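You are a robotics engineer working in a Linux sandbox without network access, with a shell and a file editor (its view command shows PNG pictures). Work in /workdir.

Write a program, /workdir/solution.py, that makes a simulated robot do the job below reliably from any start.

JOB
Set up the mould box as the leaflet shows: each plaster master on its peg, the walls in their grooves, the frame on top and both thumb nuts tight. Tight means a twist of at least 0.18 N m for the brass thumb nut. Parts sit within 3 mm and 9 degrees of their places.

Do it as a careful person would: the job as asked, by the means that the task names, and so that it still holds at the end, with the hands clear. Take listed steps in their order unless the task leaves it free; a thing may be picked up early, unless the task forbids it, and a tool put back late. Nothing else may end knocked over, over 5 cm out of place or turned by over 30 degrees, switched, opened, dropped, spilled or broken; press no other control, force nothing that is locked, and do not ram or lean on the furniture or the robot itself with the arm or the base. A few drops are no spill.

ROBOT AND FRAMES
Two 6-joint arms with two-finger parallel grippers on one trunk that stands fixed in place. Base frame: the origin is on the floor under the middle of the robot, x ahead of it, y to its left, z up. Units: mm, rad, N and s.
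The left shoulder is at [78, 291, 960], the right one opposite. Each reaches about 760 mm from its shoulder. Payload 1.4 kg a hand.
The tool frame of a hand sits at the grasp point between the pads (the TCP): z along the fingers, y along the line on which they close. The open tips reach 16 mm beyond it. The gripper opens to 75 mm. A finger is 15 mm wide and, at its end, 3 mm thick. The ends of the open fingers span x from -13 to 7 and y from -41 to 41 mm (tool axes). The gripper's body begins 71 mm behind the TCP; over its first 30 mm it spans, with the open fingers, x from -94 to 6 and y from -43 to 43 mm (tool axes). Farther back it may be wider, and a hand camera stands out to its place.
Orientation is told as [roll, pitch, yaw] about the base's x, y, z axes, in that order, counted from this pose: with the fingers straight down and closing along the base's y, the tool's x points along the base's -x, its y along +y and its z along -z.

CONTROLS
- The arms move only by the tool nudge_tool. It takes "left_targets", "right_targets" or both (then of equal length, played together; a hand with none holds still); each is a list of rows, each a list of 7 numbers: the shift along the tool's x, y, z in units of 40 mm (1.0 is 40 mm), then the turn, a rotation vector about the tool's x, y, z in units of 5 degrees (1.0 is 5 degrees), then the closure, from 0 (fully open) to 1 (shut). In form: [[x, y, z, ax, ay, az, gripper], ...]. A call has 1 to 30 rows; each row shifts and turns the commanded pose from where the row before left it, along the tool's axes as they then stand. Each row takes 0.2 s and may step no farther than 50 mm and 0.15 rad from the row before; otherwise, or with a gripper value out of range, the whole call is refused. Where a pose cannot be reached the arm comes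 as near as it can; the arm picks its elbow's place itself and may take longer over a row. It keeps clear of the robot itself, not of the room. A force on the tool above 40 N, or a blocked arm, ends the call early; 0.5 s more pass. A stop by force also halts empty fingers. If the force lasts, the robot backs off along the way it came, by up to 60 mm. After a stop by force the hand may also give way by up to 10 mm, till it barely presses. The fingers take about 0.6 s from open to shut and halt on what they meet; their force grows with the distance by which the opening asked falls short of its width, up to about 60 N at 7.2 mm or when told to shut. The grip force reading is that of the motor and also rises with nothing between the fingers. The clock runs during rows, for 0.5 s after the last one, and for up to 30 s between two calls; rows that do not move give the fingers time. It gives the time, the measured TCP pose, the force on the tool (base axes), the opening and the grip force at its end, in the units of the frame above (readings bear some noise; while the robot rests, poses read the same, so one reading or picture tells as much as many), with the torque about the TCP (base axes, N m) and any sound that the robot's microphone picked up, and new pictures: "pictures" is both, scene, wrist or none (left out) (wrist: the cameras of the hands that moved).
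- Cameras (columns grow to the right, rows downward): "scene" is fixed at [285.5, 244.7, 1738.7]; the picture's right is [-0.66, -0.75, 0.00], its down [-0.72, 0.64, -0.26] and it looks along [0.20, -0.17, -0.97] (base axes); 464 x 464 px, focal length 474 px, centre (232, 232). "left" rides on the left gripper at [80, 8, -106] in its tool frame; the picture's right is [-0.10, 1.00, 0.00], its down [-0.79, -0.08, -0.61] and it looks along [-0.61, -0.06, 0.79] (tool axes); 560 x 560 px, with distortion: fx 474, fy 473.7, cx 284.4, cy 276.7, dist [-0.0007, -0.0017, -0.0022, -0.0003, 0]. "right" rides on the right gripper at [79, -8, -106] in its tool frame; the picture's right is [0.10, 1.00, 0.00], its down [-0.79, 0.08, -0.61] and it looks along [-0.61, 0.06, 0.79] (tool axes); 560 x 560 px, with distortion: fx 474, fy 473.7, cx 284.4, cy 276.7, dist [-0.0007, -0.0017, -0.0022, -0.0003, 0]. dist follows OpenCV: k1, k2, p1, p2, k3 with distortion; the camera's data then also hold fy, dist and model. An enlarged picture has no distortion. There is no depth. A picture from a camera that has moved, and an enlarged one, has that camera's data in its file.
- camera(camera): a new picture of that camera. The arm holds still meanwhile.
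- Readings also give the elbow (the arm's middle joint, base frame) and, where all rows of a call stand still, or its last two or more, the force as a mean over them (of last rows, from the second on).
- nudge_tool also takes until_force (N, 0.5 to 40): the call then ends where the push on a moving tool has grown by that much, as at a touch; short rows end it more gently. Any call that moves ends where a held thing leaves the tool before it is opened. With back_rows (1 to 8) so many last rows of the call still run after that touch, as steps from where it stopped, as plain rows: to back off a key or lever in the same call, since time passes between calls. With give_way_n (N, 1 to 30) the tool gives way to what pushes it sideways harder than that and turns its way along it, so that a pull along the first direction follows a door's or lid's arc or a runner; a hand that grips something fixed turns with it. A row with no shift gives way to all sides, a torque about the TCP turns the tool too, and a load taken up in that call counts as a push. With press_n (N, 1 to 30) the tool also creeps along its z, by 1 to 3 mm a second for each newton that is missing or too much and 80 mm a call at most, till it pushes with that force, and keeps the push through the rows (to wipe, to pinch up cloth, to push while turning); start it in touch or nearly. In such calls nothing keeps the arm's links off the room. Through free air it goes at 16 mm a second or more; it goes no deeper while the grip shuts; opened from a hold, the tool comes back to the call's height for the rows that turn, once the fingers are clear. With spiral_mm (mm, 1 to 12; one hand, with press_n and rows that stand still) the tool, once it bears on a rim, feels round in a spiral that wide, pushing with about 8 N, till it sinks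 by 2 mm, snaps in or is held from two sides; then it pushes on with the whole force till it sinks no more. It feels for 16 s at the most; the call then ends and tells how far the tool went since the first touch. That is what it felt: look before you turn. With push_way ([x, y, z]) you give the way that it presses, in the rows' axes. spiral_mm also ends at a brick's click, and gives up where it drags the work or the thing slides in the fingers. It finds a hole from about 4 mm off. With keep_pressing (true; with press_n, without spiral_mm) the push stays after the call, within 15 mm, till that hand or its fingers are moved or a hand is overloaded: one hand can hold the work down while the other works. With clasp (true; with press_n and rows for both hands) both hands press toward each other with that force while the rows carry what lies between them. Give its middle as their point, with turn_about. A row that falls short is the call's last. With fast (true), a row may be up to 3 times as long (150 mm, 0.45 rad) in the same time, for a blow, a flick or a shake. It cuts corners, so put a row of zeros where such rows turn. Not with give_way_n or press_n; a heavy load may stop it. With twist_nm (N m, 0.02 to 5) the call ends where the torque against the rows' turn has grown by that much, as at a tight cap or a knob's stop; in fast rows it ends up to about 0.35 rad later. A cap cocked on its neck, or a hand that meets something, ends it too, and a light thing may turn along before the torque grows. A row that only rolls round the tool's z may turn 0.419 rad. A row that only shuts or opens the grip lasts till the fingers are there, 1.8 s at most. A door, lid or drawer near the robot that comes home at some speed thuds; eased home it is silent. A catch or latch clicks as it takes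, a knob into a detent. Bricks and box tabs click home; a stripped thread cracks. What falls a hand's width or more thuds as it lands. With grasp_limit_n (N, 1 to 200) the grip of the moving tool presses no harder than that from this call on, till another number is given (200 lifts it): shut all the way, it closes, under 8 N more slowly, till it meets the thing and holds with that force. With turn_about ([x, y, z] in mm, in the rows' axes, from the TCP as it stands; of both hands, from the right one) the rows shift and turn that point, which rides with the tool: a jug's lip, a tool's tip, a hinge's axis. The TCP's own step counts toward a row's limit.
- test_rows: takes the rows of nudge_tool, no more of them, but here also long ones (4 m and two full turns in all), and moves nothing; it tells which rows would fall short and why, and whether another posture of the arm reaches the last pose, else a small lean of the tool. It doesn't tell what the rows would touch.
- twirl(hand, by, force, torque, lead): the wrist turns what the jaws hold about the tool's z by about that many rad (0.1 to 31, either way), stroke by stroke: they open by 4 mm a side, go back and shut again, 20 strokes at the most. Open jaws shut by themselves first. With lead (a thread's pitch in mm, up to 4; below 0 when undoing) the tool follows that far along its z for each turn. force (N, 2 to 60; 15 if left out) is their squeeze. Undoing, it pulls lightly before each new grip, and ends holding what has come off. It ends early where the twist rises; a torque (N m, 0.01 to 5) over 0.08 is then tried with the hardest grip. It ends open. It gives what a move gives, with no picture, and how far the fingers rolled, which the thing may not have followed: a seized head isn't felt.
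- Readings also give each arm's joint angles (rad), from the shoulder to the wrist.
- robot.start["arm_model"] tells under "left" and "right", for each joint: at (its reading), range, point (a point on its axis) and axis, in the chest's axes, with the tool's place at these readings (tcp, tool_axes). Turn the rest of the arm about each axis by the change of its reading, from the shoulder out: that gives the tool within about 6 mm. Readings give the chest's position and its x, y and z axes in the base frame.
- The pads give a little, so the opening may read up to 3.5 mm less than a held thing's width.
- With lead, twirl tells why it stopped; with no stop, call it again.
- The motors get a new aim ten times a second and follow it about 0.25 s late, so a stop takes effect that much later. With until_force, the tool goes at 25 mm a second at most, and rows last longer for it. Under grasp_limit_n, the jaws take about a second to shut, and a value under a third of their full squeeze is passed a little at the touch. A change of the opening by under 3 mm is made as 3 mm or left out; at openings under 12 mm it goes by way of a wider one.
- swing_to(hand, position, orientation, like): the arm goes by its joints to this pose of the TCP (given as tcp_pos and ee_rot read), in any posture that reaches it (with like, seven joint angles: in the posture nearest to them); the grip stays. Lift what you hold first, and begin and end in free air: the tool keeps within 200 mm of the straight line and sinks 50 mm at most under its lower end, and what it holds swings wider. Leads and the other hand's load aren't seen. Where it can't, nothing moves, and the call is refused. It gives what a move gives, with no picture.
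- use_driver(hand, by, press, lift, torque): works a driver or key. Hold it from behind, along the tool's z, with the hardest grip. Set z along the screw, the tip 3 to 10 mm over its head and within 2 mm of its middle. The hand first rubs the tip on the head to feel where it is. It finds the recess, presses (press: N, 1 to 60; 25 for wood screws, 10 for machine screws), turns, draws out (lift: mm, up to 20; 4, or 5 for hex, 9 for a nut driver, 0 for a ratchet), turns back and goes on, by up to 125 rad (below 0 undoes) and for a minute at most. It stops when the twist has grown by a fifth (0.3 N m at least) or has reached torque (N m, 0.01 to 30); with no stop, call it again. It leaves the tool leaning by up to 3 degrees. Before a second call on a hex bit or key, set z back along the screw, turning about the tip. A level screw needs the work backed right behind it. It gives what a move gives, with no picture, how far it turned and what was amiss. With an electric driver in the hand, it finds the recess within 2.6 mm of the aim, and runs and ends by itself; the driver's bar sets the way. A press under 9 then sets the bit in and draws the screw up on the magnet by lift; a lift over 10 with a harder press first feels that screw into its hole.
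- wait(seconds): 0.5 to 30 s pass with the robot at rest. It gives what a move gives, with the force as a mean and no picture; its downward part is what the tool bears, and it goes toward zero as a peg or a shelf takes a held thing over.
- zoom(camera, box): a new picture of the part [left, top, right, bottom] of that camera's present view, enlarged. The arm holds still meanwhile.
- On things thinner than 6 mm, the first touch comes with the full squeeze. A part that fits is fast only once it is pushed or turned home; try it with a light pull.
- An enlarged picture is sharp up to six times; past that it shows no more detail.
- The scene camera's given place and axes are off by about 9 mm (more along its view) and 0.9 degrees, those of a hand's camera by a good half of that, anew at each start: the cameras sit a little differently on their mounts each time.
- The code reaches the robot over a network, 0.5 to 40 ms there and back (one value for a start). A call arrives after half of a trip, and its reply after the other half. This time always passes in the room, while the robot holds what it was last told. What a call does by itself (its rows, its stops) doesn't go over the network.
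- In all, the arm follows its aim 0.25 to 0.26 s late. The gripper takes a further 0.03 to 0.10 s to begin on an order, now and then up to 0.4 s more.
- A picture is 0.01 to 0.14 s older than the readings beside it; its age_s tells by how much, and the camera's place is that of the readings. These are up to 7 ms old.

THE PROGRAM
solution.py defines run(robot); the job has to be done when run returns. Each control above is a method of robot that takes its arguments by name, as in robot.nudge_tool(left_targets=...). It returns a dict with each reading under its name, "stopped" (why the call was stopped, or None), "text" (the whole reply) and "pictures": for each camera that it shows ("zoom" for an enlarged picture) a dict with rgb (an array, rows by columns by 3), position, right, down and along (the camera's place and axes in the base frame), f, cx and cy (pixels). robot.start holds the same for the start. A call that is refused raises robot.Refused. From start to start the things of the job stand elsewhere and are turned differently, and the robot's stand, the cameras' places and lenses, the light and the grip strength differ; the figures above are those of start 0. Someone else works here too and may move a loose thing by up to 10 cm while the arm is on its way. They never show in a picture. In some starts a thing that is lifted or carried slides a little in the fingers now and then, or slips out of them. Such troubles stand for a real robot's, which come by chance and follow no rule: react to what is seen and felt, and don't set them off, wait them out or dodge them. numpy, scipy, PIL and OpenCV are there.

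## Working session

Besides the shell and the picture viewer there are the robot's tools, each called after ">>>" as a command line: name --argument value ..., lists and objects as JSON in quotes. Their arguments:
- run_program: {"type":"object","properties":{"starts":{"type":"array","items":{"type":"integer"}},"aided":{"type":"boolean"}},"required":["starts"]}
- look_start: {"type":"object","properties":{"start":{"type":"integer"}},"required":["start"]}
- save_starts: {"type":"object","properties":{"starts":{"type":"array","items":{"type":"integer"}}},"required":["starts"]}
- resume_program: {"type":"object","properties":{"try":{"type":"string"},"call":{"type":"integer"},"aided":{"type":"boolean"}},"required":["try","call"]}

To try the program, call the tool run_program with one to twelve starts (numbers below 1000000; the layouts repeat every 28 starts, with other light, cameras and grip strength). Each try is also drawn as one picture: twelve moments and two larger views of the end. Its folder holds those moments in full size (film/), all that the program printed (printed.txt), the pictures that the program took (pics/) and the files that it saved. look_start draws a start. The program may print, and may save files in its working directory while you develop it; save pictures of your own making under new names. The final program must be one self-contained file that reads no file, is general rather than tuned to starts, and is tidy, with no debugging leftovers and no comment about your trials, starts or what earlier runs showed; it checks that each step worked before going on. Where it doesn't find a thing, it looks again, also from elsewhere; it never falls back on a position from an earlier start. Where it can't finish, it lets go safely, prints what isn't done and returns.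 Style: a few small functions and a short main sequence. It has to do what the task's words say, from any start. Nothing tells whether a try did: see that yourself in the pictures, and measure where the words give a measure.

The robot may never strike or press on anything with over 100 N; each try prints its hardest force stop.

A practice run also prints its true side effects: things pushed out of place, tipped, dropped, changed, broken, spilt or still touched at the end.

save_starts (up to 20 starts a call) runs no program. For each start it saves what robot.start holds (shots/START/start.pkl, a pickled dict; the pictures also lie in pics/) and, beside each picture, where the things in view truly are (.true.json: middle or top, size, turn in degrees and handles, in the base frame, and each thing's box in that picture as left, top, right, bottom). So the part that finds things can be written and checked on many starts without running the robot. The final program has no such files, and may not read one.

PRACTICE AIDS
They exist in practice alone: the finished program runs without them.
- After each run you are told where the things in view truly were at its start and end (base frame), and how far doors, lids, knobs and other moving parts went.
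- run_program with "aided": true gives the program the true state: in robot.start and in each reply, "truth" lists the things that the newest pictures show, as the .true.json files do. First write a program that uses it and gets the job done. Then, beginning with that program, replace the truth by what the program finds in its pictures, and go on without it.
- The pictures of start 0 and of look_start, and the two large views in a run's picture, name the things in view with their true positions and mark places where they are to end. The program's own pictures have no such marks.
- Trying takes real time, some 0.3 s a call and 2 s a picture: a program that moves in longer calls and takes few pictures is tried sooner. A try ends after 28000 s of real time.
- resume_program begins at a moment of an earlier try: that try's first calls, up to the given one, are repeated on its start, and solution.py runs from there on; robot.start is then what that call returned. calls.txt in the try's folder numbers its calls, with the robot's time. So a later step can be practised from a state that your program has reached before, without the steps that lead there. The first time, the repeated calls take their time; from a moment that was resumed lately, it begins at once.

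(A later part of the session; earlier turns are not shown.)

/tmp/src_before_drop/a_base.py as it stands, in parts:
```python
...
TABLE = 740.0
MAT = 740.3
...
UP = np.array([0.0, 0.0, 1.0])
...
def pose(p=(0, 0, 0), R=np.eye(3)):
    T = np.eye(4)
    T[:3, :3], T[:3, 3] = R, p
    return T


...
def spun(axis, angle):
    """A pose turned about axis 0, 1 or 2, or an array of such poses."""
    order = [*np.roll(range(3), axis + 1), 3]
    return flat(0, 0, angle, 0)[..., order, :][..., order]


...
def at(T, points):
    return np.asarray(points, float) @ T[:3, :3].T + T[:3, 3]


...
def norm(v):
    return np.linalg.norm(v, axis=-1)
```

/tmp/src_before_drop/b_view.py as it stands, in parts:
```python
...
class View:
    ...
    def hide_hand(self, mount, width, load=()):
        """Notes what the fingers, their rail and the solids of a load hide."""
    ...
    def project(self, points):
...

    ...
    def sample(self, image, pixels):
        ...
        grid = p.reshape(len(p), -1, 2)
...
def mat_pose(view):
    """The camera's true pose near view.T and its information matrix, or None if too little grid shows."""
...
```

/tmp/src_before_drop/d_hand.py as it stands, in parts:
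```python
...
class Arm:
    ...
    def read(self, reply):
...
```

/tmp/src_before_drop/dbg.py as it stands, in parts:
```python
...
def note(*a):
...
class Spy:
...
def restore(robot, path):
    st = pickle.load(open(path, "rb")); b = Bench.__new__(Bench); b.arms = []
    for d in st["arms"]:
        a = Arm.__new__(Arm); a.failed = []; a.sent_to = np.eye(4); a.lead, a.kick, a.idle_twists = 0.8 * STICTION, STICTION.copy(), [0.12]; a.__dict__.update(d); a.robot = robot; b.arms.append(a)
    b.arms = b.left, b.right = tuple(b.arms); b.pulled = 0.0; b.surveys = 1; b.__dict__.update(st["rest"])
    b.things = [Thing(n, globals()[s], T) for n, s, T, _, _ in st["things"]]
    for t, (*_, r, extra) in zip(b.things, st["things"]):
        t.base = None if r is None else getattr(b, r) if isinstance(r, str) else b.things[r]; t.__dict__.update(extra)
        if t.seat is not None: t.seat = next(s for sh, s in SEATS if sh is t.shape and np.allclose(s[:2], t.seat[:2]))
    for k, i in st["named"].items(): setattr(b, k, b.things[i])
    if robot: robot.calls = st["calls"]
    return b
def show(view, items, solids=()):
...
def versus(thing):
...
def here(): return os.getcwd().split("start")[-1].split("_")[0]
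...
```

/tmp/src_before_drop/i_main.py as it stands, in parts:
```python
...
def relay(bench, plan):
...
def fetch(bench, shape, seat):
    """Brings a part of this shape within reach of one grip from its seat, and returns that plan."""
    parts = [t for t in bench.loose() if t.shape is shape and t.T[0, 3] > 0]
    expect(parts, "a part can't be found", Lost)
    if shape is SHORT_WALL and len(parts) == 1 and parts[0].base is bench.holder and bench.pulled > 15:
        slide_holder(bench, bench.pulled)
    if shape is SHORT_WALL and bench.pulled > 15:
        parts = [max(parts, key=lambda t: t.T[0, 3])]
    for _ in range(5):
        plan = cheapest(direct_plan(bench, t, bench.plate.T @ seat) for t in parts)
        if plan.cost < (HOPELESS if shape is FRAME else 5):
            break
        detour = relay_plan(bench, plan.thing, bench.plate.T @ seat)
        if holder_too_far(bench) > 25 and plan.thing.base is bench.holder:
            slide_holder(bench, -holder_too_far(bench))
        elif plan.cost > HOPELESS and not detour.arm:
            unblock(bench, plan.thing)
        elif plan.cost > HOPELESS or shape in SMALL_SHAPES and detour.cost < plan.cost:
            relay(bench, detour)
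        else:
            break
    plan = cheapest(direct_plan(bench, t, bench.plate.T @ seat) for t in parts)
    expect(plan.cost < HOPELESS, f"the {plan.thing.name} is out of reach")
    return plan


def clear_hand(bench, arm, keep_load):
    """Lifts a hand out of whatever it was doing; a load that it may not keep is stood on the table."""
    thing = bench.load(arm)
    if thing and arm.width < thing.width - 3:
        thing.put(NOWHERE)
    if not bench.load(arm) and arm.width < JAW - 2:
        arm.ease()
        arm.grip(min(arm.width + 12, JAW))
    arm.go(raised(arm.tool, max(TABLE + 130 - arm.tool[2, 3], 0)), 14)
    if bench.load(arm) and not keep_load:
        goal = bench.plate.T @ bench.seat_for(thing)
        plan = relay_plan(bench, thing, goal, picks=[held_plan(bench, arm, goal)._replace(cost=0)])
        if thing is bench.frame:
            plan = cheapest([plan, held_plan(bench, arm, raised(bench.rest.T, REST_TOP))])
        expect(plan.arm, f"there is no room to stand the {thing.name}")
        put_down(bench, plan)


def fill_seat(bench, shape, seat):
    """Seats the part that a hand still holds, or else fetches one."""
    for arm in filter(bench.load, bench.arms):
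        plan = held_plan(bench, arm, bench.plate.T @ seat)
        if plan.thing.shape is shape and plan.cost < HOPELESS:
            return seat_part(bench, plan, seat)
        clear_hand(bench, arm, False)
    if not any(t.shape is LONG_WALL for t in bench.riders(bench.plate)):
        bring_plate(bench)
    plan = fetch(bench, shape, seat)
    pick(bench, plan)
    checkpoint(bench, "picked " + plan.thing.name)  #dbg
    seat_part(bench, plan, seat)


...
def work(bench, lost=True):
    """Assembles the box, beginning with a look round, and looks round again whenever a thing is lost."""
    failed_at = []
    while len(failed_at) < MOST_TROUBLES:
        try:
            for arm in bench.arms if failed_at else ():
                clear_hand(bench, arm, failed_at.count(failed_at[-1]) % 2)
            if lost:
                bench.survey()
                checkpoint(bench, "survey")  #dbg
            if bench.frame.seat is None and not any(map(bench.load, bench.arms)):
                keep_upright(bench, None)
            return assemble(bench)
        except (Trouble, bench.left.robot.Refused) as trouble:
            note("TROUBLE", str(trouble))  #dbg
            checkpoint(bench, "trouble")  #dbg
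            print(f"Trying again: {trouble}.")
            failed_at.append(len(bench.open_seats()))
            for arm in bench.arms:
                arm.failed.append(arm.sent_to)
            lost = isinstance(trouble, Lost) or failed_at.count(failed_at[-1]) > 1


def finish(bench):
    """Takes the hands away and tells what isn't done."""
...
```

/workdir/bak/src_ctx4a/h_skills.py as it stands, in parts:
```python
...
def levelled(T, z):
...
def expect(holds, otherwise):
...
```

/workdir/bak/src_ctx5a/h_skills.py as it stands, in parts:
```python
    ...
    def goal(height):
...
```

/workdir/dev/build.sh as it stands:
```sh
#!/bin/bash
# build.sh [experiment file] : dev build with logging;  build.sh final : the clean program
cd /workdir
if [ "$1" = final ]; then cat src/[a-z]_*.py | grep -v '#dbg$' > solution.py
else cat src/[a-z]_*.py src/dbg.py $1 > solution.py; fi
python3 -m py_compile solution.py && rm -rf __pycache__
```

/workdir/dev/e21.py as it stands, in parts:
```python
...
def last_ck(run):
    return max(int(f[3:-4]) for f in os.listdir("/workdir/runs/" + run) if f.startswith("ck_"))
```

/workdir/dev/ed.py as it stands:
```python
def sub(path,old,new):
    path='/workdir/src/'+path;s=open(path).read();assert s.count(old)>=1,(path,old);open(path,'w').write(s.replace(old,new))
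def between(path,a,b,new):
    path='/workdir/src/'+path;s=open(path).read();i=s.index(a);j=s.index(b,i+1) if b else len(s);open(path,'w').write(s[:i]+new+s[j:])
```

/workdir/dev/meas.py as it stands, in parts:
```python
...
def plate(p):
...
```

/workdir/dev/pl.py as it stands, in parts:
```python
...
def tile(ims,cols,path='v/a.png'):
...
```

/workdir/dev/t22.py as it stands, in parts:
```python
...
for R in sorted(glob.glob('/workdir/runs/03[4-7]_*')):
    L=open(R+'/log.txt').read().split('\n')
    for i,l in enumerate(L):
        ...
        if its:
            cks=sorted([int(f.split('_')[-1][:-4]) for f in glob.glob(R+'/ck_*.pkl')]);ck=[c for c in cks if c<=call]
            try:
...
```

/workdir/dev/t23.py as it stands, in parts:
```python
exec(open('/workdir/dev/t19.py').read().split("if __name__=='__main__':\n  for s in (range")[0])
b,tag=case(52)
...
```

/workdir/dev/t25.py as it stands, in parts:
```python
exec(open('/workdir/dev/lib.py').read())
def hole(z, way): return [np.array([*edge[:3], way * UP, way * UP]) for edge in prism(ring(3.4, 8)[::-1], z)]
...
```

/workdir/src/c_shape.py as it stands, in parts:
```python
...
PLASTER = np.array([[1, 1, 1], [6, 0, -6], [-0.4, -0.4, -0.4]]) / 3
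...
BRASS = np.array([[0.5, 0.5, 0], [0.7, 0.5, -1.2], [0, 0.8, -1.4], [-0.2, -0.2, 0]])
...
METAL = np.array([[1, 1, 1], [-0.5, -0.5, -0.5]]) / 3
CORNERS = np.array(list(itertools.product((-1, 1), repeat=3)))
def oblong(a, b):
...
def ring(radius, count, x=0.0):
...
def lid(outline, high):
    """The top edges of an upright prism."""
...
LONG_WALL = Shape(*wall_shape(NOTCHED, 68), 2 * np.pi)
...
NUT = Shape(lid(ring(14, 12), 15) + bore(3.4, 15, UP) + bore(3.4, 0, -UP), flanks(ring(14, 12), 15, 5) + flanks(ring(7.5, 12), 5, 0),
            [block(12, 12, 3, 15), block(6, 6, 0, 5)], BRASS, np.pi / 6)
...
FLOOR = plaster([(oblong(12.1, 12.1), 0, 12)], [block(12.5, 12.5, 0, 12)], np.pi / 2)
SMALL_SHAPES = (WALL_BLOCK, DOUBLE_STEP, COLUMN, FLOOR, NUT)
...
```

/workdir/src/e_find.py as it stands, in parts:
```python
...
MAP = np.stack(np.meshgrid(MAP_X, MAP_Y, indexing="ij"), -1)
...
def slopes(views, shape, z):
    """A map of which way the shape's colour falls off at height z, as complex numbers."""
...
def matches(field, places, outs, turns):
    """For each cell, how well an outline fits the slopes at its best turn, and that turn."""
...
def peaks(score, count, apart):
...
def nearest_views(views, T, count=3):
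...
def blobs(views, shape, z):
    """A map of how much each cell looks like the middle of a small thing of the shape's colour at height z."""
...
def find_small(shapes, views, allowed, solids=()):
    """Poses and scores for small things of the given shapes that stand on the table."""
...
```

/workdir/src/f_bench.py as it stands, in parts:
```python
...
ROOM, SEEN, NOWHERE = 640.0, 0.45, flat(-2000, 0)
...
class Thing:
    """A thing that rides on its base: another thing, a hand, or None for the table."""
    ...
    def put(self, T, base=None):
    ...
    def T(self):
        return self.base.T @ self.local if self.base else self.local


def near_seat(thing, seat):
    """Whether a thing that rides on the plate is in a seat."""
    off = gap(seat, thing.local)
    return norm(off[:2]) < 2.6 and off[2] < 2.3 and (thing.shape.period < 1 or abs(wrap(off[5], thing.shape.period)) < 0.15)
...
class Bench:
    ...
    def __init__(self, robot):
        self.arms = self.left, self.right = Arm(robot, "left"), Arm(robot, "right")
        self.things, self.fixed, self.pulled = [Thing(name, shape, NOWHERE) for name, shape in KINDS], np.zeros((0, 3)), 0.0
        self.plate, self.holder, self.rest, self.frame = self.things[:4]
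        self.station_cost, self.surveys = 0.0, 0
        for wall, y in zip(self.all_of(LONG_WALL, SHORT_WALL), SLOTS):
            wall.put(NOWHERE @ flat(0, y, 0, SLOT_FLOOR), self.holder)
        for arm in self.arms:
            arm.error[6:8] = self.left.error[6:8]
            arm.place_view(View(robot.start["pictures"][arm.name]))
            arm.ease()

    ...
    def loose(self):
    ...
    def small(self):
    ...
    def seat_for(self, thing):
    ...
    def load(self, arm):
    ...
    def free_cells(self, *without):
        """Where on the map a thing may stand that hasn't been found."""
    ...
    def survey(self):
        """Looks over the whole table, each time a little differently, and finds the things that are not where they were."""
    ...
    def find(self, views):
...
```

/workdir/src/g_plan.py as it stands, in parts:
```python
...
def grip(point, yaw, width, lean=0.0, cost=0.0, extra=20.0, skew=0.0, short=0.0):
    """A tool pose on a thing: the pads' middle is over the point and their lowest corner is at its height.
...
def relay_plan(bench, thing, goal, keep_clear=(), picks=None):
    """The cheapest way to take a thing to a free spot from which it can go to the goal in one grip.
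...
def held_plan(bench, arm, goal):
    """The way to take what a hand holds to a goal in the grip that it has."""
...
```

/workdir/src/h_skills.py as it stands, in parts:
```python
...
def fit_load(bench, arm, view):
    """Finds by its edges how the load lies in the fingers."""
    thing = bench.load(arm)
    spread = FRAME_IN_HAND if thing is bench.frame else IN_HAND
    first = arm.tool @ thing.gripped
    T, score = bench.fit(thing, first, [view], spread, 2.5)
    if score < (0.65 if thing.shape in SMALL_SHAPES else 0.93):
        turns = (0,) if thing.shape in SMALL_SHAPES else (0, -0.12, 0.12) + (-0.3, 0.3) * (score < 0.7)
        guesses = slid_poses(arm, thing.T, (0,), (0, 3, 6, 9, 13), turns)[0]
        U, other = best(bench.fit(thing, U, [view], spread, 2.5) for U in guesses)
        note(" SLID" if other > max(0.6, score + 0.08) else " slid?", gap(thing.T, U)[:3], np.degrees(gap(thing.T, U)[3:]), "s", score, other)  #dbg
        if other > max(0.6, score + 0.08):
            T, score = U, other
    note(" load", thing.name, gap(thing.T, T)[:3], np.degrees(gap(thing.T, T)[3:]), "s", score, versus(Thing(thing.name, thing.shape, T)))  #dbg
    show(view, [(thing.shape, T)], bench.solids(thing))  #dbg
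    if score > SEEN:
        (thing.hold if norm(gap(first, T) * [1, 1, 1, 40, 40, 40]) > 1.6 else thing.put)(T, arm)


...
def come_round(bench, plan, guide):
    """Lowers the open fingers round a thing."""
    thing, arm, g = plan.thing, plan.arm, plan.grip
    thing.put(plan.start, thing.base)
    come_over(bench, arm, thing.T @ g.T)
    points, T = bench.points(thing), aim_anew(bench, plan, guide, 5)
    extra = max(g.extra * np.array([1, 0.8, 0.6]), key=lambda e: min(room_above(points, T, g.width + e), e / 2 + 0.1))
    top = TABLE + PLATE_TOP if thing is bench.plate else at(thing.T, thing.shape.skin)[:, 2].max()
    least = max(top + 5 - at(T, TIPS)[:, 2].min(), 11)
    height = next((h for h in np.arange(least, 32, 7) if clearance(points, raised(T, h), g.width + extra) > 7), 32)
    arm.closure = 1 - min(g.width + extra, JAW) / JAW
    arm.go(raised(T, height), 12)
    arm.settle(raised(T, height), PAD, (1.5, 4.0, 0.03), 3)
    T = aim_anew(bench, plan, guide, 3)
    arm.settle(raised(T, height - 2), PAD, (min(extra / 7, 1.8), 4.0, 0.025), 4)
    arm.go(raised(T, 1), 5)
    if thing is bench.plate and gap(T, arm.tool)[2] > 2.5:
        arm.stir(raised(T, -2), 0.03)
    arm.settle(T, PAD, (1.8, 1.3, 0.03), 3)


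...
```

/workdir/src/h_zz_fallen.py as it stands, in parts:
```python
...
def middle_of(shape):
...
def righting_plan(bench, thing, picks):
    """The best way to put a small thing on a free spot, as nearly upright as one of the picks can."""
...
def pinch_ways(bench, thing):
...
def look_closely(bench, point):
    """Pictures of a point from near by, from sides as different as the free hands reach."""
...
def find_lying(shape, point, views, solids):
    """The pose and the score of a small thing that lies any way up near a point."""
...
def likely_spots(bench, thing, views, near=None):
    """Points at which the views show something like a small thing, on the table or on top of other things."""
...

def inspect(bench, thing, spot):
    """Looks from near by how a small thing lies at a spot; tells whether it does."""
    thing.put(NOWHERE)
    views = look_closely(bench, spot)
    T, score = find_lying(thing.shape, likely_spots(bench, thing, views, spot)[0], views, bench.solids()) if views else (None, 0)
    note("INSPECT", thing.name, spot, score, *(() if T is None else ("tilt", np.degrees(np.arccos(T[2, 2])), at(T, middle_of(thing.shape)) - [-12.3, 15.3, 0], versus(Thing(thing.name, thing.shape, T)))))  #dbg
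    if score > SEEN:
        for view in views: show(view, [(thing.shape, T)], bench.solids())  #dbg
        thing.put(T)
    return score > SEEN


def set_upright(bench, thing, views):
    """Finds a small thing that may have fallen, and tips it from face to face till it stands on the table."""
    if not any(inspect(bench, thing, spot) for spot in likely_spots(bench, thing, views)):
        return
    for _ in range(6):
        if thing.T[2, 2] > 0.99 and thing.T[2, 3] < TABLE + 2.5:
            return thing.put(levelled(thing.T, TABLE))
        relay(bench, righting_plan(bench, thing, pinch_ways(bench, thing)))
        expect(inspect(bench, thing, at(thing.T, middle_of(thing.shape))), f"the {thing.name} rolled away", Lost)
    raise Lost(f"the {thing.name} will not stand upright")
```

```bash
cd /workdir && cat > /tmp/p3.py <<'EOF'
exec(open('/workdir/dev/ed.py').read())
between('h_zz_fallen.py','def inspect(',None,'''def inspect(bench, thing, spot):
    """Looks from near by how a small thing lies at a spot; tells whether it does."""
    views, solids = look_closely(bench, spot), bench.solids(thing)
    T, score = find_lying(thing.shape, likely_spots(bench, thing, views, spot)[0], views, solids) if views else (NOWHERE, 0)
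    note("INSPECT", thing.name, spot, score, "tilt", np.degrees(np.arccos(T[2, 2])), at(T, middle_of(thing.shape)) - [-12.3, 15.3, 0], versus(Thing(thing.name, thing.shape, T)))  #dbg
    for view in views: show(view, [(thing.shape, T)], solids)  #dbg
    if score > SEEN:
        thing.put(levelled(T, TABLE) if stands(T) else T)
    return score > SEEN


def stands(T):
    return T[2, 2] > 0.99 and T[2, 3] < TABLE + 2.5


def look_for_fallen(bench, views):
    """Looks closely for the small things that didn't show, and at those like the one that was handled last."""
    for thing in bench.small():
        if thing.base is None and (thing.shape is bench.handled or not thing.found):
            any(inspect(bench, thing, spot) for spot in likely_spots(bench, thing, views))


def stand_up(bench, thing):
    """Tips a small thing from face to face till it stands on the table."""
    for tips in itertools.count():
        if not stands(thing.T):
            expect(inspect(bench, thing, at(thing.T, middle_of(thing.shape))), f"the {thing.name} rolled away", Lost)
        if stands(thing.T):
            return
        expect(tips < 6, f"the {thing.name} will not stand upright")
        relay(bench, righting_plan(bench, thing, pinch_ways(bench, thing)))
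''')
sub('f_bench.py','''        return self.base.T @ self.local if self.base else self.local
''','''        return self.base.T @ self.local if self.base else self.local

    @property
    def found(self):
        return self.T[0, 3] > 0
''')
sub('f_bench.py','self.station_cost, self.surveys = 0.0, 0','self.station_cost, self.surveys, self.handled = 0.0, 0, None')
sub('h_skills.py','''    thing.put(plan.start, thing.base)
    come_over''','''    thing.put(plan.start, thing.base)
    bench.handled = thing.shape
    come_over''')
sub('i_main.py','t.shape is shape and t.T[0, 3] > 0]','t.shape is shape and t.found]')
between('i_main.py','''        goal = bench.plate.T @ bench.seat_for(thing)
        plan = relay_plan(bench, thing, goal, picks''','''        if thing is bench.frame''','''        goal = bench.plate.T @ bench.seat_for(thing)
        held = held_plan(bench, arm, goal)._replace(cost=0, goal=np.eye(4))
        plan = righting_plan(bench, thing, [held]) if thing.shape in SMALL_SHAPES else relay_plan(bench, thing, goal, picks=[held])
''')
sub('i_main.py','''        clear_hand(bench, arm, False)
    if not any(t.shape is LONG_WALL''','''        clear_hand(bench, arm, False)
    for thing in (t for t in bench.small() if t.base is None):
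        stand_up(bench, thing)
    if not any(t.shape is LONG_WALL''')
sub('i_main.py','''                bench.survey()
''','''                look_for_fallen(bench, bench.survey())
''')
sub('dbg.py','b.surveys = 1;','b.surveys = 1; b.handled = None;')
EOF
python3 /tmp/p3.py
cat > dev/t26.py <<'EOF'
# offline: candidates and any-pose fit from the last survey's views: run ck shape-index
exec(open('/workdir/dev/lib.py').read())
ims=[]
for a in sys.argv[1:]:
    r,*ks=a.split(':');R='/workdir/runs/'+r;n=len(glob.glob(R+'/v*.pkl'))
    b=restore(None,sorted(glob.glob(R+'/ck_*.pkl'),key=lambda f:int(f.split('_')[-1][:-4]))[-1])
    vs=[load(R,k) for k in range(n-18,n)]
    for v in vs: v.hide_hand(v.d['mount'],v.width);mat_pose(v)
    tr=vs[-1].d['truth'];b.find(vs)
    print(r,[(t.name,(t.T[:2,3]-[-12.3,15.3]).round()) for t in b.loose() if t.shape in SMALL_SHAPES])
    for k in map(int,ks):
        t=b.things[k];t0=time.time();S=likely_spots(b,t,vs);t1=time.time()
        print(' ',t.name,[tuple((s-[-12.3,15.3,0]).round()) for s in S],'%.0fs'%(t1-t0))
        for s in S[:2]:
            V=nearest_views(vs,pose(s-UP*10),4);T,sc=find_lying(t.shape,s,V,b.solids(t))
            print('    ',round(sc,2),'tilt',np.degrees(np.arccos(T[2,2])).round(),(at(T,middle_of(t.shape))-[-12.3,15.3,0]).round(),len(V),'%.0fs'%(time.time()-t1));t1=time.time()
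EOF
(python3 dev/t26.py 043_start67:12:13 037_start57:13 035_start47:13 044_start15:12:13 > /tmp/a1.txt 2>&1 & python3 dev/t26.py 044_start3:8:10:9 044_start10:9:11 > /tmp/a2.txt 2>&1; wait); cat /tmp/a1.txt /tmp/a2.txt | sed 's/np.float64//g; s/array//g; s/(\([-0-9]*\)\.0)/\1/g'
```

```text
043_start67 [('thumb nut', ([-1988.,   -15.]))]
  thumb nut [(396, 367, 766), (430, 191, 758), (348, 43, 758), (548, 449, 766)] 9s
     0.61 tilt 123.0 [402. 371. 759.] 2 4s
     0.39 tilt 148.0 [437. 186. 754.] 3 5s
  thumb nut [(396, 367, 766), (430, 191, 758), (348, 43, 758), (548, 449, 766)] 7s
     0.61 tilt 123.0 [402. 371. 759.] 2 4s
     0.39 tilt 148.0 [437. 186. 754.] 3 4s
037_start57 [('thumb nut', ([-1988.,   -15.]))]
  thumb nut [(398, 207, 758), (472, 135, 806), (464, 101, 806), (360, 39, 758)] 7s
     0.47 tilt 37.0 [400. 202. 756.] 2 4s
     0.42 tilt 65.0 [479. 139. 794.] 4 8s
035_start47 [('thumb nut', ([-1988.,   -15.]))]
  thumb nut [(318, 311, 766), (476, 251, 766), (468, 325, 766), (290, -23, 806)] 8s
     0.43 tilt 115.0 [321. 308. 764.] 2 3s
     0.82 tilt 127.0 [483. 251. 753.] 3 4s
044_start15 [('wall block', ([407., 184.])), ('double step', ([342., 166.])), ('column', ([468., 145.])), ('floor square', ([355., 110.])), ('thumb nut', ([309.,  90.])), ('thumb nut', ([ 365., -145.]))]
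  thumb nut [(310, 91, 758), (348, 349, 766), (522, -121, 750), (426, 353, 766)] 7s
     0.87 tilt 1.0 [310.  90. 748.] 4 7s
     0.82 tilt 124.0 [356. 348. 756.] 2 3s
  thumb nut [(348, 349, 766), (522, -121, 750), (426, 353, 766), (532, -157, 750)] 8s
     0.82 tilt 124.0 [356. 348. 756.] 2 3s
     0.1 tilt 38.0 [ 518. -114.  747.] 4 5s
044_start3 [('wall block', ([333., 435.])), ('double step', ([265., 382.])), ('column', ([369., 334.])), ('floor square', ([271., 122.])), ('thumb nut', ([342.,  51.])), ('thumb nut', ([377.,  78.]))]
  wall block [(332, 449, 750), (492, 183, 758), (434, -13, 750), (398, 33, 766)] 9s
     0.9 tilt 89.0 [333. 450. 747.] 3 7s
     0.67 tilt 33.0 [494. 182. 750.] 4 9s
  column [(332, 449, 750), (492, 183, 758), (370, 333, 750), (434, -13, 750)] 8s
     0.42 tilt 84.0 [335. 453. 746.] 3 4s
     0.6 tilt 87.0 [494. 182. 750.] 4 7s
  double step [(332, 449, 750), (492, 183, 758), (434, -13, 750), (398, 33, 766)] 11s
     0.32 tilt 146.0 [341. 453. 745.] 3 18s
     0.5 tilt 92.0 [495. 175. 751.] 4 23s
044_start10 [('wall block', ([323., 297.])), ('double step', ([423., 209.])), ('column', ([-1988.,   -15.])), ('floor square', ([458., 206.])), ('thumb nut', ([347.,   2.])), ('thumb nut', ([480., 129.]))]
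  double step [(422, 203, 758), (506, -77, 758), (432, -99, 750), (428, 381, 774)] 8s
     0.7 tilt 82.0 [422. 207. 753.] 3 20s
     0.53 tilt 122.0 [501. -71. 754.] 4 27s
  floor square [(506, -77, 758), (458, 207, 750), (432, -99, 750), (428, 381, 774)] 8s
     0.63 tilt 51.0 [499. -67. 765.] 4 6s
     0.91 tilt 5.0 [458. 207. 747.] 3 5s
```

```bash
cd /workdir && cat > dev/t27.py <<'EOF'
exec(open('/workdir/dev/lib.py').read())
ims=[]
def brass(v):
    r,g,b=np.moveaxis(v.smooth,-1,0);return (r-b)/(r+b+14)
for r,ns in (('043_start67',(168,169)),('035_start47',(169,172)),('044_start15',(91,94)),('044_start3',(68,70))):
  for n in ns:
    v=load('/workdir/runs/'+r,n)
    ims+=[cv2.resize(v.rgb[:,:,::-1],(300,300),interpolation=cv2.INTER_AREA),cv2.resize(cv2.applyColorMap((brass(v).clip(0,1)*255).astype('u1'),cv2.COLORMAP_JET),(300,300),interpolation=cv2.INTER_AREA)]
tile(ims,4)
EOF
python3 dev/t27.py
```

```text
(no output)
```

View /workdir/v/a.png

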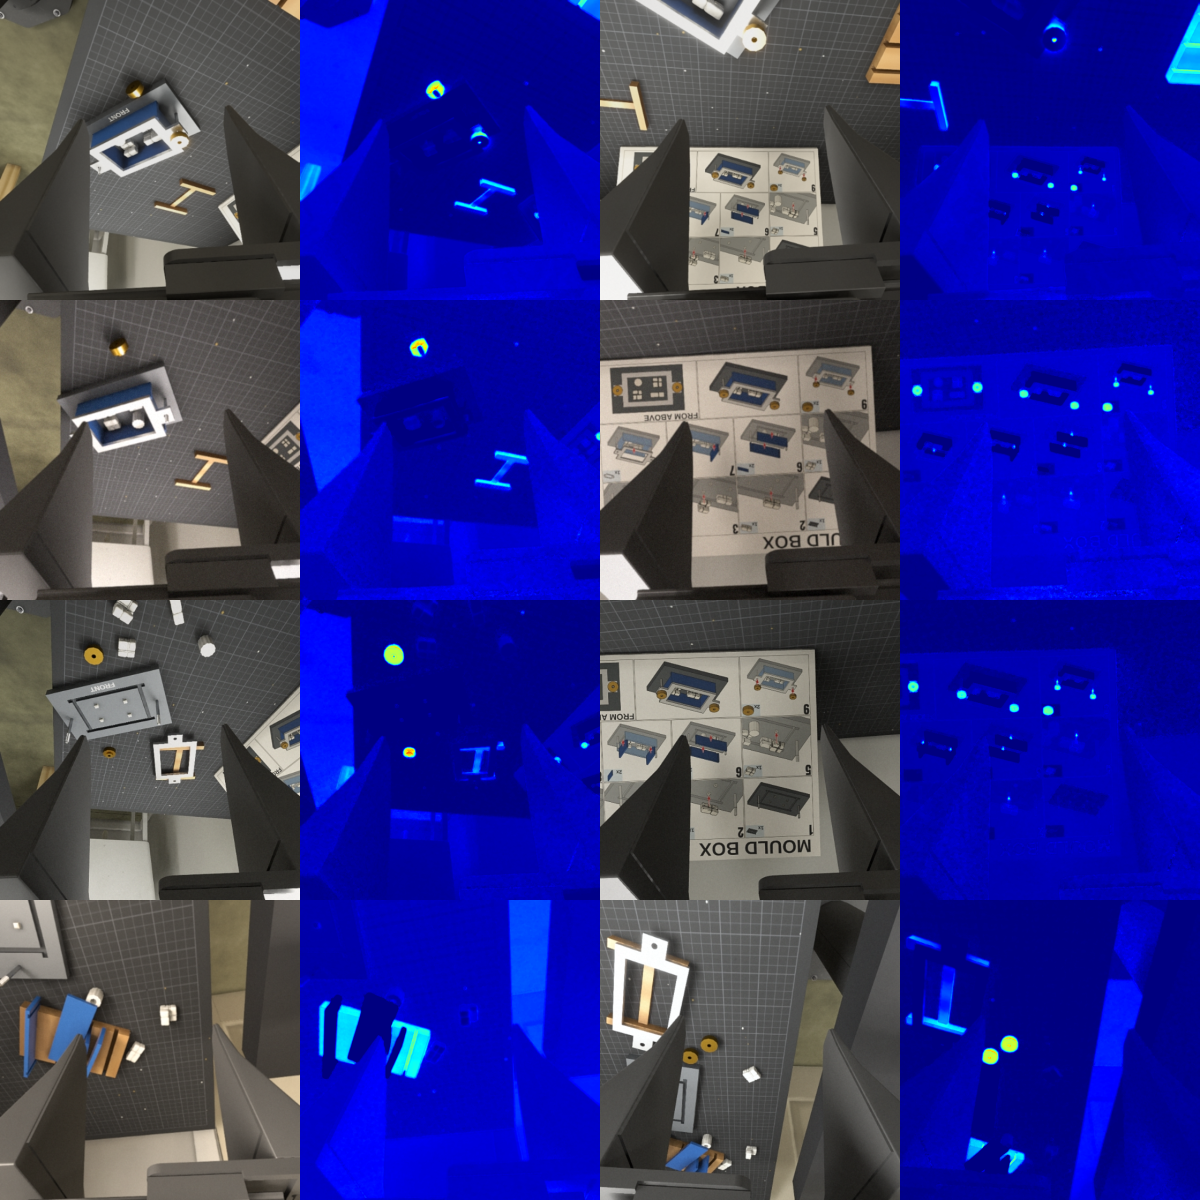

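```bash
cd /workdir && cat > /tmp/p4.py <<'EOF'
exec(open('/workdir/dev/ed.py').read())
between('e_find.py','def blobs(','    table = []','''def find_small(shapes, views, allowed, solids=()):
    """Poses and scores for small things of the given shapes that stand on the table."""
    circle = np.concatenate([ring(r, 40) @ [1, 1j] for r in (9, 11, 13, 15)])
    oval = np.concatenate([np.array(lid(oblong(12 + r, r), 0))[:, (0, 2)] @ [1, 1j, 0] for r in (6, 8, 10)])
    grey, yellow = (slopes(views, shape, TABLE + 11) for shape in (FLOOR, NUT))
    scores = [matches(field, circle, circle / abs(circle), [0])[0] for field in (grey, yellow)]
    scores.append(matches(grey, *oval.T, np.arange(0, np.pi, 0.2))[0])
    score = cv2.GaussianBlur(np.max(scores, axis=0), (0, 0), 1.5) * allowed
''')
between('h_zz_fallen.py','def likely_spots(','def inspect(','''def unexplained(bench, thing, view):
    """How much each pixel has a small thing's colour, unless it shows a known thing of like colour."""
    red, _, blue = np.moveaxis(view.smooth, -1, 0)
    grey = view.smooth.min(2)
    if thing.shape is NUT:
        likeness, alike = ((red - blue) / (red + blue + 14) - 0.38) / 0.17, (BRASS,)
    else:
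        mat = np.median(view.sample(grey, view.project(np.c_[view.lines[:, :2], np.full(len(view.lines), MAT)]))) if len(view.lines) else 255
        likeness, alike = (grey / mat - 1.6) / 1.1, (PLASTER, METAL)
    likeness = likeness.clip(0, 1).astype("f4")
    for t in (t for t in bench.things if t is not thing and t.found and any(t.shape.colours is c for c in alike)):
        for middle, half in t.shape.boxes:
            cv2.fillConvexPoly(likeness, cv2.convexHull(view.project(at(t.T, middle + CORNERS * (half + 2))).astype("i4")), 0)
    return likeness


def likely_spots(bench, thing, views, allowed):
    """Points at which the views agree on a blob of a small thing's colour, on the table or on top of other things."""
    tops = np.full(MAP.shape[:2], TABLE)
    for t in (t for t in bench.things if t is not thing):
        for middle, half in t.shape.boxes:
            x, y, z = at(t.T, middle)
            tops = np.maximum(tops, (z + half[2]) * (abs((MAP - (x, y)) @ t.T[:2, :2]) < half[:2]).all(2))
    heights, supports = TABLE + np.array([8, 15, 22, 29, 36, 45, 66]), cv2.dilate(tops, np.ones((9, 9)))
    pictures, scores = [np.dstack([unexplained(bench, thing, v) * v.clear, v.clear]) for v in views], []
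    for z in heights:
        points = np.dstack([MAP, np.full(MAP.shape[:2], z)])
        total, weight = np.moveaxis(sum(v.sample(p, v.project(points)) / norm(points - v.T[:3, 3])[..., None] ** 2 for v, p in zip(views, pictures)), -1, 0)
        share = total / (weight + 1e-6)
        blob = cv2.GaussianBlur(share, (0, 0), 2.5) - cv2.GaussianBlur(share, (0, 0), 12)
        scores.append(blob * allowed * (z > tops + 3) * (z < supports + 18))
    scores = np.array(scores)
    note("  spots", [(*(MAP[p] - [-12, 15]).round().tolist(), heights[scores[(..., *p)].argmax()].item(), round(scores[(..., *p)].max().item(), 2)) for p in peaks(scores.max(0), 3, 26)])  #dbg
    return [np.r_[MAP[p], heights[scores[(..., *p)].argmax()]] for p in peaks(scores.max(0), 3, 26) if scores[(..., *p)].max() > 0.08]


''')
EOF
python3 /tmp/p4.py
cat > dev/t26.py <<'EOF'
# offline: candidates from the last survey's views: run:thing-index...
exec(open('/workdir/dev/lib.py').read())
def survey_state(R,k=-1):
    L=open(R+'/log.txt').read().split('\n');j=[i for i,l in enumerate(L) if 'CHECKPOINT survey' in l or 'CHECKPOINT dropped' in l][k]
    n=int([l for l in L[:j] if ' VIEW' in l][-1].split()[2])+1
    b=restore(None,R+'/ck_%s.pkl'%L[j].split()[0]);vs=[load(R,k) for k in range(n-18,n)]
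    for v in vs: v.hide_hand(getattr(b,v.d['name']).mount,v.width);mat_pose(v)
    if 'dropped' in L[j]: b.find(vs)
    return b,vs
if __name__=='__main__':
  for a in sys.argv[1:]:
    r,*ks=a.split(':');b,vs=survey_state('/workdir/runs/'+r);print(r)
    for k in map(int,ks):
        t=b.things[k]
        note=lambda *a:print(' ',t.name,(t.T[:3,3]-[-12.3,15.3,0]).round(),a[1])
        likely_spots(b,t,vs,b.free_cells(*b.things));note=lambda *a:0
EOF
(python3 dev/t26.py 043_start67:8:11:12:13 037_start57:9:13 035_start47:10:13 044_start15:12:13 043_start65:8:11:12 043_start66:10:11:13 > /tmp/a1.txt 2>&1 & python3 dev/t26.py 044_start3:8:10:9 044_start10:9:11 043_start68:8:9:12 043_start69:8:10:13 043_start70:11:12 043_start71:8:9:13 > /tmp/a2.txt 2>&1; wait); cat /tmp/a1.txt /tmp/a2.txt | sed 's/\.0,/,/g'
```

```text
043_start67
  wall block [465. 106. 754.] [(466, 107, 769, 0.42), (902, -99, 755, 0.37), (756, -37, 755, 0.35)]
  floor square [438. 124. 754.] [(902, -99, 755, 0.37), (756, -37, 755, 0.35), (524, 145, 762, 0.34)]
  thumb nut [478. 162. 804.] [(400, 179, 748, 0.54), (480, 169, 806, 0.18), (492, 375, 769, 0.14)]
  thumb nut [-1988.   -15.   740.] [(400, 179, 748, 0.54), (492, 375, 769, 0.14), (390, 155, 769, 0.12)]
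037_start57
  double step [422. 140. 754.] [(424, 133, 769, 0.44), (406, 285, 769, 0.39), (424, -165, 755, 0.36)]
  thumb nut [412.  30. 804.] [(414, 33, 806, 0.24), (428, 85, 776, 0.14), (418, 61, 785, 0.11)]
035_start47
  column [389. -17. 754.] [(392, -19, 776, 0.42), (440, 249, 769, 0.36), (326, 239, 769, 0.29)]
  thumb nut [336.  95. 740.] [(330, 105, 748, 0.59), (328, 305, 776, 0.17), (412, 315, 769, 0.16)]
044_start15
  thumb nut [309.  90. 740.] [(306, 91, 748, 0.67), (358, 323, 776, 0.19), (364, 295, 769, 0.14)]
  thumb nut [ 365. -145.  740.] [(364, -145, 748, 0.7), (358, 323, 776, 0.19), (364, -119, 755, 0.15)]
043_start65
  wall block [639. 400. 740.] [(646, 403, 755, 0.58), (620, 397, 755, 0.49), (454, 223, 769, 0.36)]
  floor square [301.  79. 740.] [(300, 79, 748, 0.76), (454, 223, 769, 0.36), (508, -17, 762, 0.36)]
  thumb nut [ 375. -156.  740.] [(372, -157, 748, 0.55), (524, 293, 769, 0.08), (466, 299, 755, 0.07)]
043_start66
  column [565. 111. 740.] [(570, 109, 755, 0.52), (892, 465, 755, 0.42), (896, 565, 748, 0.37)]
  floor square [555.  49. 740.] [(556, 49, 748, 0.68), (892, 465, 755, 0.42), (896, 565, 748, 0.37)]
  thumb nut [516. 205. 740.] [(510, 211, 748, 0.39), (510, 185, 755, 0.11), (412, 395, 776, 0.03)]
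044_start3
  wall block [333. 435. 740.] [(330, 447, 755, 0.69), (472, 103, 762, 0.32), (488, 173, 762, 0.31)]
  column [369. 334. 740.] [(338, 457, 755, 0.63), (368, 331, 755, 0.46), (472, 103, 762, 0.32)]
  double step [265. 382. 740.] [(338, 457, 755, 0.63), (270, 383, 755, 0.61), (472, 103, 762, 0.32)]
044_start10
  double step [423. 209. 740.] [(422, 203, 755, 0.73), (508, -87, 755, 0.57), (436, -107, 748, 0.56)]
  floor square [458. 206. 740.] [(458, 207, 748, 0.7), (508, -87, 755, 0.57), (436, -107, 748, 0.56)]
043_start68
  wall block [563. -48. 740.] [(566, -43, 755, 0.6), (448, 205, 769, 0.3), (398, 205, 762, 0.3)]
  double step [390. 290. 740.] [(392, 289, 748, 0.62), (448, 205, 769, 0.3), (398, 205, 762, 0.3)]
  thumb nut [ 392. -107.  740.] [(392, -103, 748, 0.54), (506, 335, 769, 0.04), (548, 331, 769, 0.03)]
043_start69
  wall block [497. 469. 740.] [(502, 467, 755, 0.62), (476, 111, 762, 0.44), (844, 521, 755, 0.39)]
  column [704.  -0. 740.] [(712, -1, 755, 0.55), (476, 111, 762, 0.44), (844, 521, 755, 0.39)]
  thumb nut [474. 106. 740.] [(468, 115, 748, 0.32), (470, 89, 755, 0.13), (456, 405, 776, 0.01)]
043_start70
  floor square [ 368. -291.  740.] [(488, 109, 762, 0.38), (472, 59, 762, 0.38), (482, 83, 762, 0.36)]
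  thumb nut [ 387. -109.  740.] [(386, -103, 748, 0.41), (376, -41, 806, 0.13), (384, -129, 755, 0.06)]
043_start71
  wall block [392.  14. 754.] [(394, 15, 769, 0.57), (334, 59, 762, 0.3), (856, 263, 755, 0.3)]
  double step [350. -19. 754.] [(356, -23, 769, 0.44), (334, 59, 762, 0.3), (856, 263, 755, 0.3)]
  thumb nut [304.  90. 740.] [(302, 91, 748, 0.61), (442, 343, 769, 0.11), (446, 287, 769, 0.09)]
```

```bash
cd /workdir && cat > /tmp/q.py <<'EOF'
exec(open('/workdir/dev/t26.py').read().split("if __name__")[0])
b,vs=survey_state('/workdir/runs/043_start70');t=b.things[11];ims=[];print(b.mat)
for v in nearest_views(vs,t.T,3):
    ims+=[cv2.resize(v.rgb[:,:,::-1],(350,350)),cv2.resize(cv2.applyColorMap((unexplained(b,t,v)*255).astype('u1'),cv2.COLORMAP_JET),(350,350))]
tile(ims,4)
EOF
python3 /tmp/q.py
```

```text
[[ 300. -460.]
 [ 792.  554.]]
```

View /workdir/v/a.png

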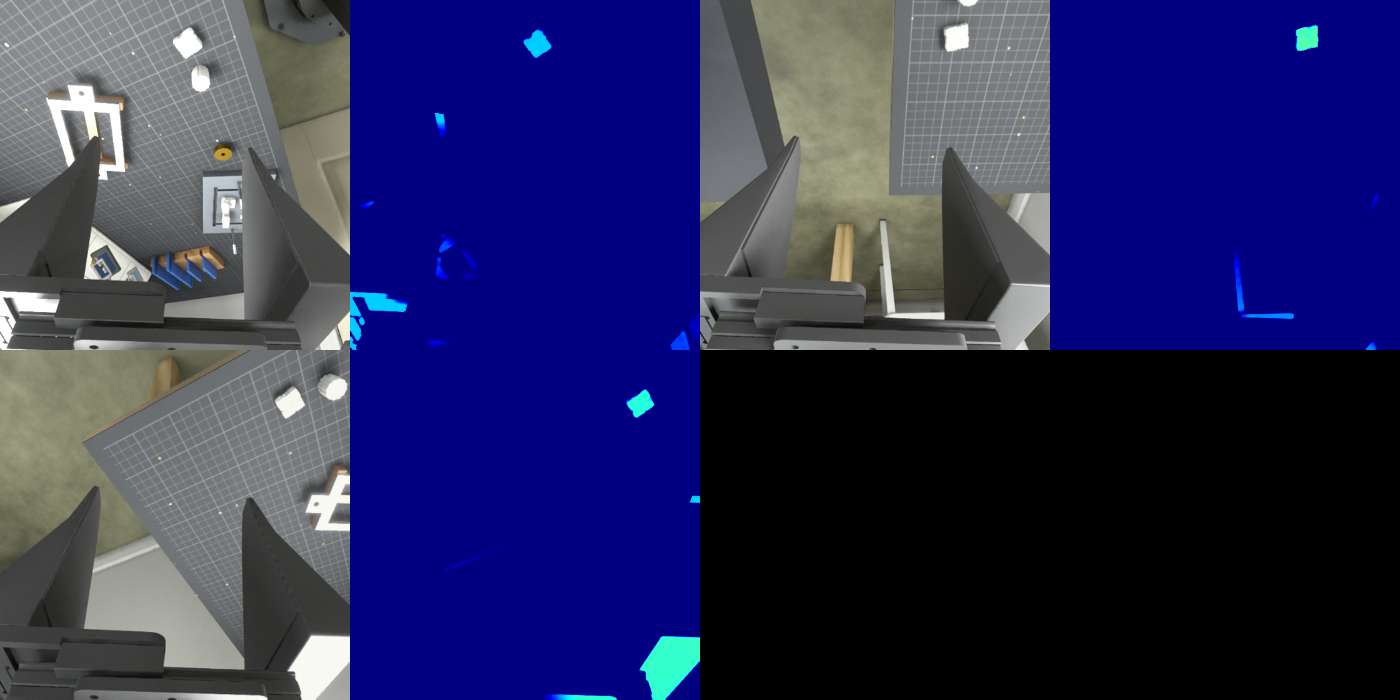

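```bash
cd /workdir && cat > /tmp/p5.py <<'EOF'
exec(open('/workdir/dev/ed.py').read())
between('h_zz_fallen.py','''        mat = np.median(view.sample(grey''','''    likeness = likeness.clip''','''        mat = view.sample(grey, view.project(np.c_[view.lines[:, :2], np.full(len(view.lines), MAT)])) if len(view.lines) else 255
        likeness, alike = (grey / min(3 * np.median(mat), 250) - 0.62) / 0.38, (PLASTER, METAL)
''')
sub('h_zz_fallen.py','''    views, solids = look_closely(bench, spot), bench.solids(thing)
    T, score = find_lying(thing.shape, likely_spots(bench, thing, views, spot)[0], views, solids) if views else (NOWHERE, 0)
''','''    views, solids = look_closely(bench, spot), bench.solids(thing)
    spots = views and likely_spots(bench, thing, views, norm(MAP - spot[:2]) < 40)
    T, score = find_lying(thing.shape, spots[0], views, solids) if spots else (NOWHERE, 0)
''')
sub('h_zz_fallen.py','likely_spots(bench, thing, views))','likely_spots(bench, thing, views, bench.free_cells(*bench.things) & (MAP[..., 0] < 730)))')
EOF
python3 /tmp/p5.py
cat > dev/e21.py <<'EOF'
MOST_TROUBLES = 3
def run(robot):
    robot = Spy(robot)
    run_, ck = {"67": ("043_start67", 546), "57": ("037_start57", 478), "47": ("035_start47", 675)}[here()]
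    b = restore(robot, f"/workdir/runs/{run_}/ck_{ck}.pkl"); b.handled = NUT
    for arm in b.arms: clear_hand(b, arm, 1)
    work(b); finish(b)
EOF
dev/build.sh dev/e21.py; cat > /tmp/q.py <<'EOF'
exec(open('/workdir/dev/t26.py').read().split("if __name__")[0])
b=restore(None,'/workdir/runs/043_start67/ck_546.pkl');t=b.things[13]
for yaw in np.arange(6)*1.05:
    t.put(pose((385,190,754))@spun(2,yaw)@spun(0,np.pi/2)@pose(-middle_of(NUT)));t0=time.time()
    w=pinch_ways(b,t);t1=time.time();p=righting_plan(b,t,w)
    print(len(w),'%.1f %.1f'%(t1-t0,time.time()-t1),p.cost,p.arm and (p.arm.name,p.grip.width,(p.start@p.grip.T)[:3,2],(p.goal@p.grip.T)[:3,2],p.goal[:3,3],np.degrees(np.arccos(p.goal[2,2]))))
EOF
python3 /tmp/q.py
```

```text
312 25.9 10.4 26.01954383178805 ('left', 27, array([ 0.87,  0.  , -0.5 ]), array([-0.,  0., -1.]), array([328. , 235.5, 753.5]), np.float64(90.0))
152 31.8 6.8 26.755276343233017 ('left', 27, array([ 0.56, -0.32, -0.77]), array([ 0.56, -0.32, -0.77]), array([369.5 , 295.75, 753.5 ]), np.float64(90.0))
160 20.9 8.0 26.002572729179484 ('left', 27, array([ 0.44, -0.75, -0.5 ]), array([-0., -0., -1.]), array([321.5 , 224.25, 753.5 ]), np.float64(90.0))
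312 18.8 7.3 5.883311969550801 ('left', 27, array([ 0.39, -0.64, -0.66]), array([ 0.32,  0.56, -0.76]), array([359.37, 274.9 , 742.28]), np.float64(9.740282517223976))
148 27.1 8.4 3.750705112666515 ('left', 27, array([ 0.56, -0.32, -0.77]), array([-0.5 , -0.42, -0.76]), array([328.97, 228.82, 742.28]), np.float64(9.740282517223976))
160 34.2 13.6 5.582174213082528 ('left', 27, array([ 0.75,  0.  , -0.66]), array([-0.42, -0.5 , -0.76]), array([328.82, 228.97, 742.28]), np.float64(9.740282517223976))
```

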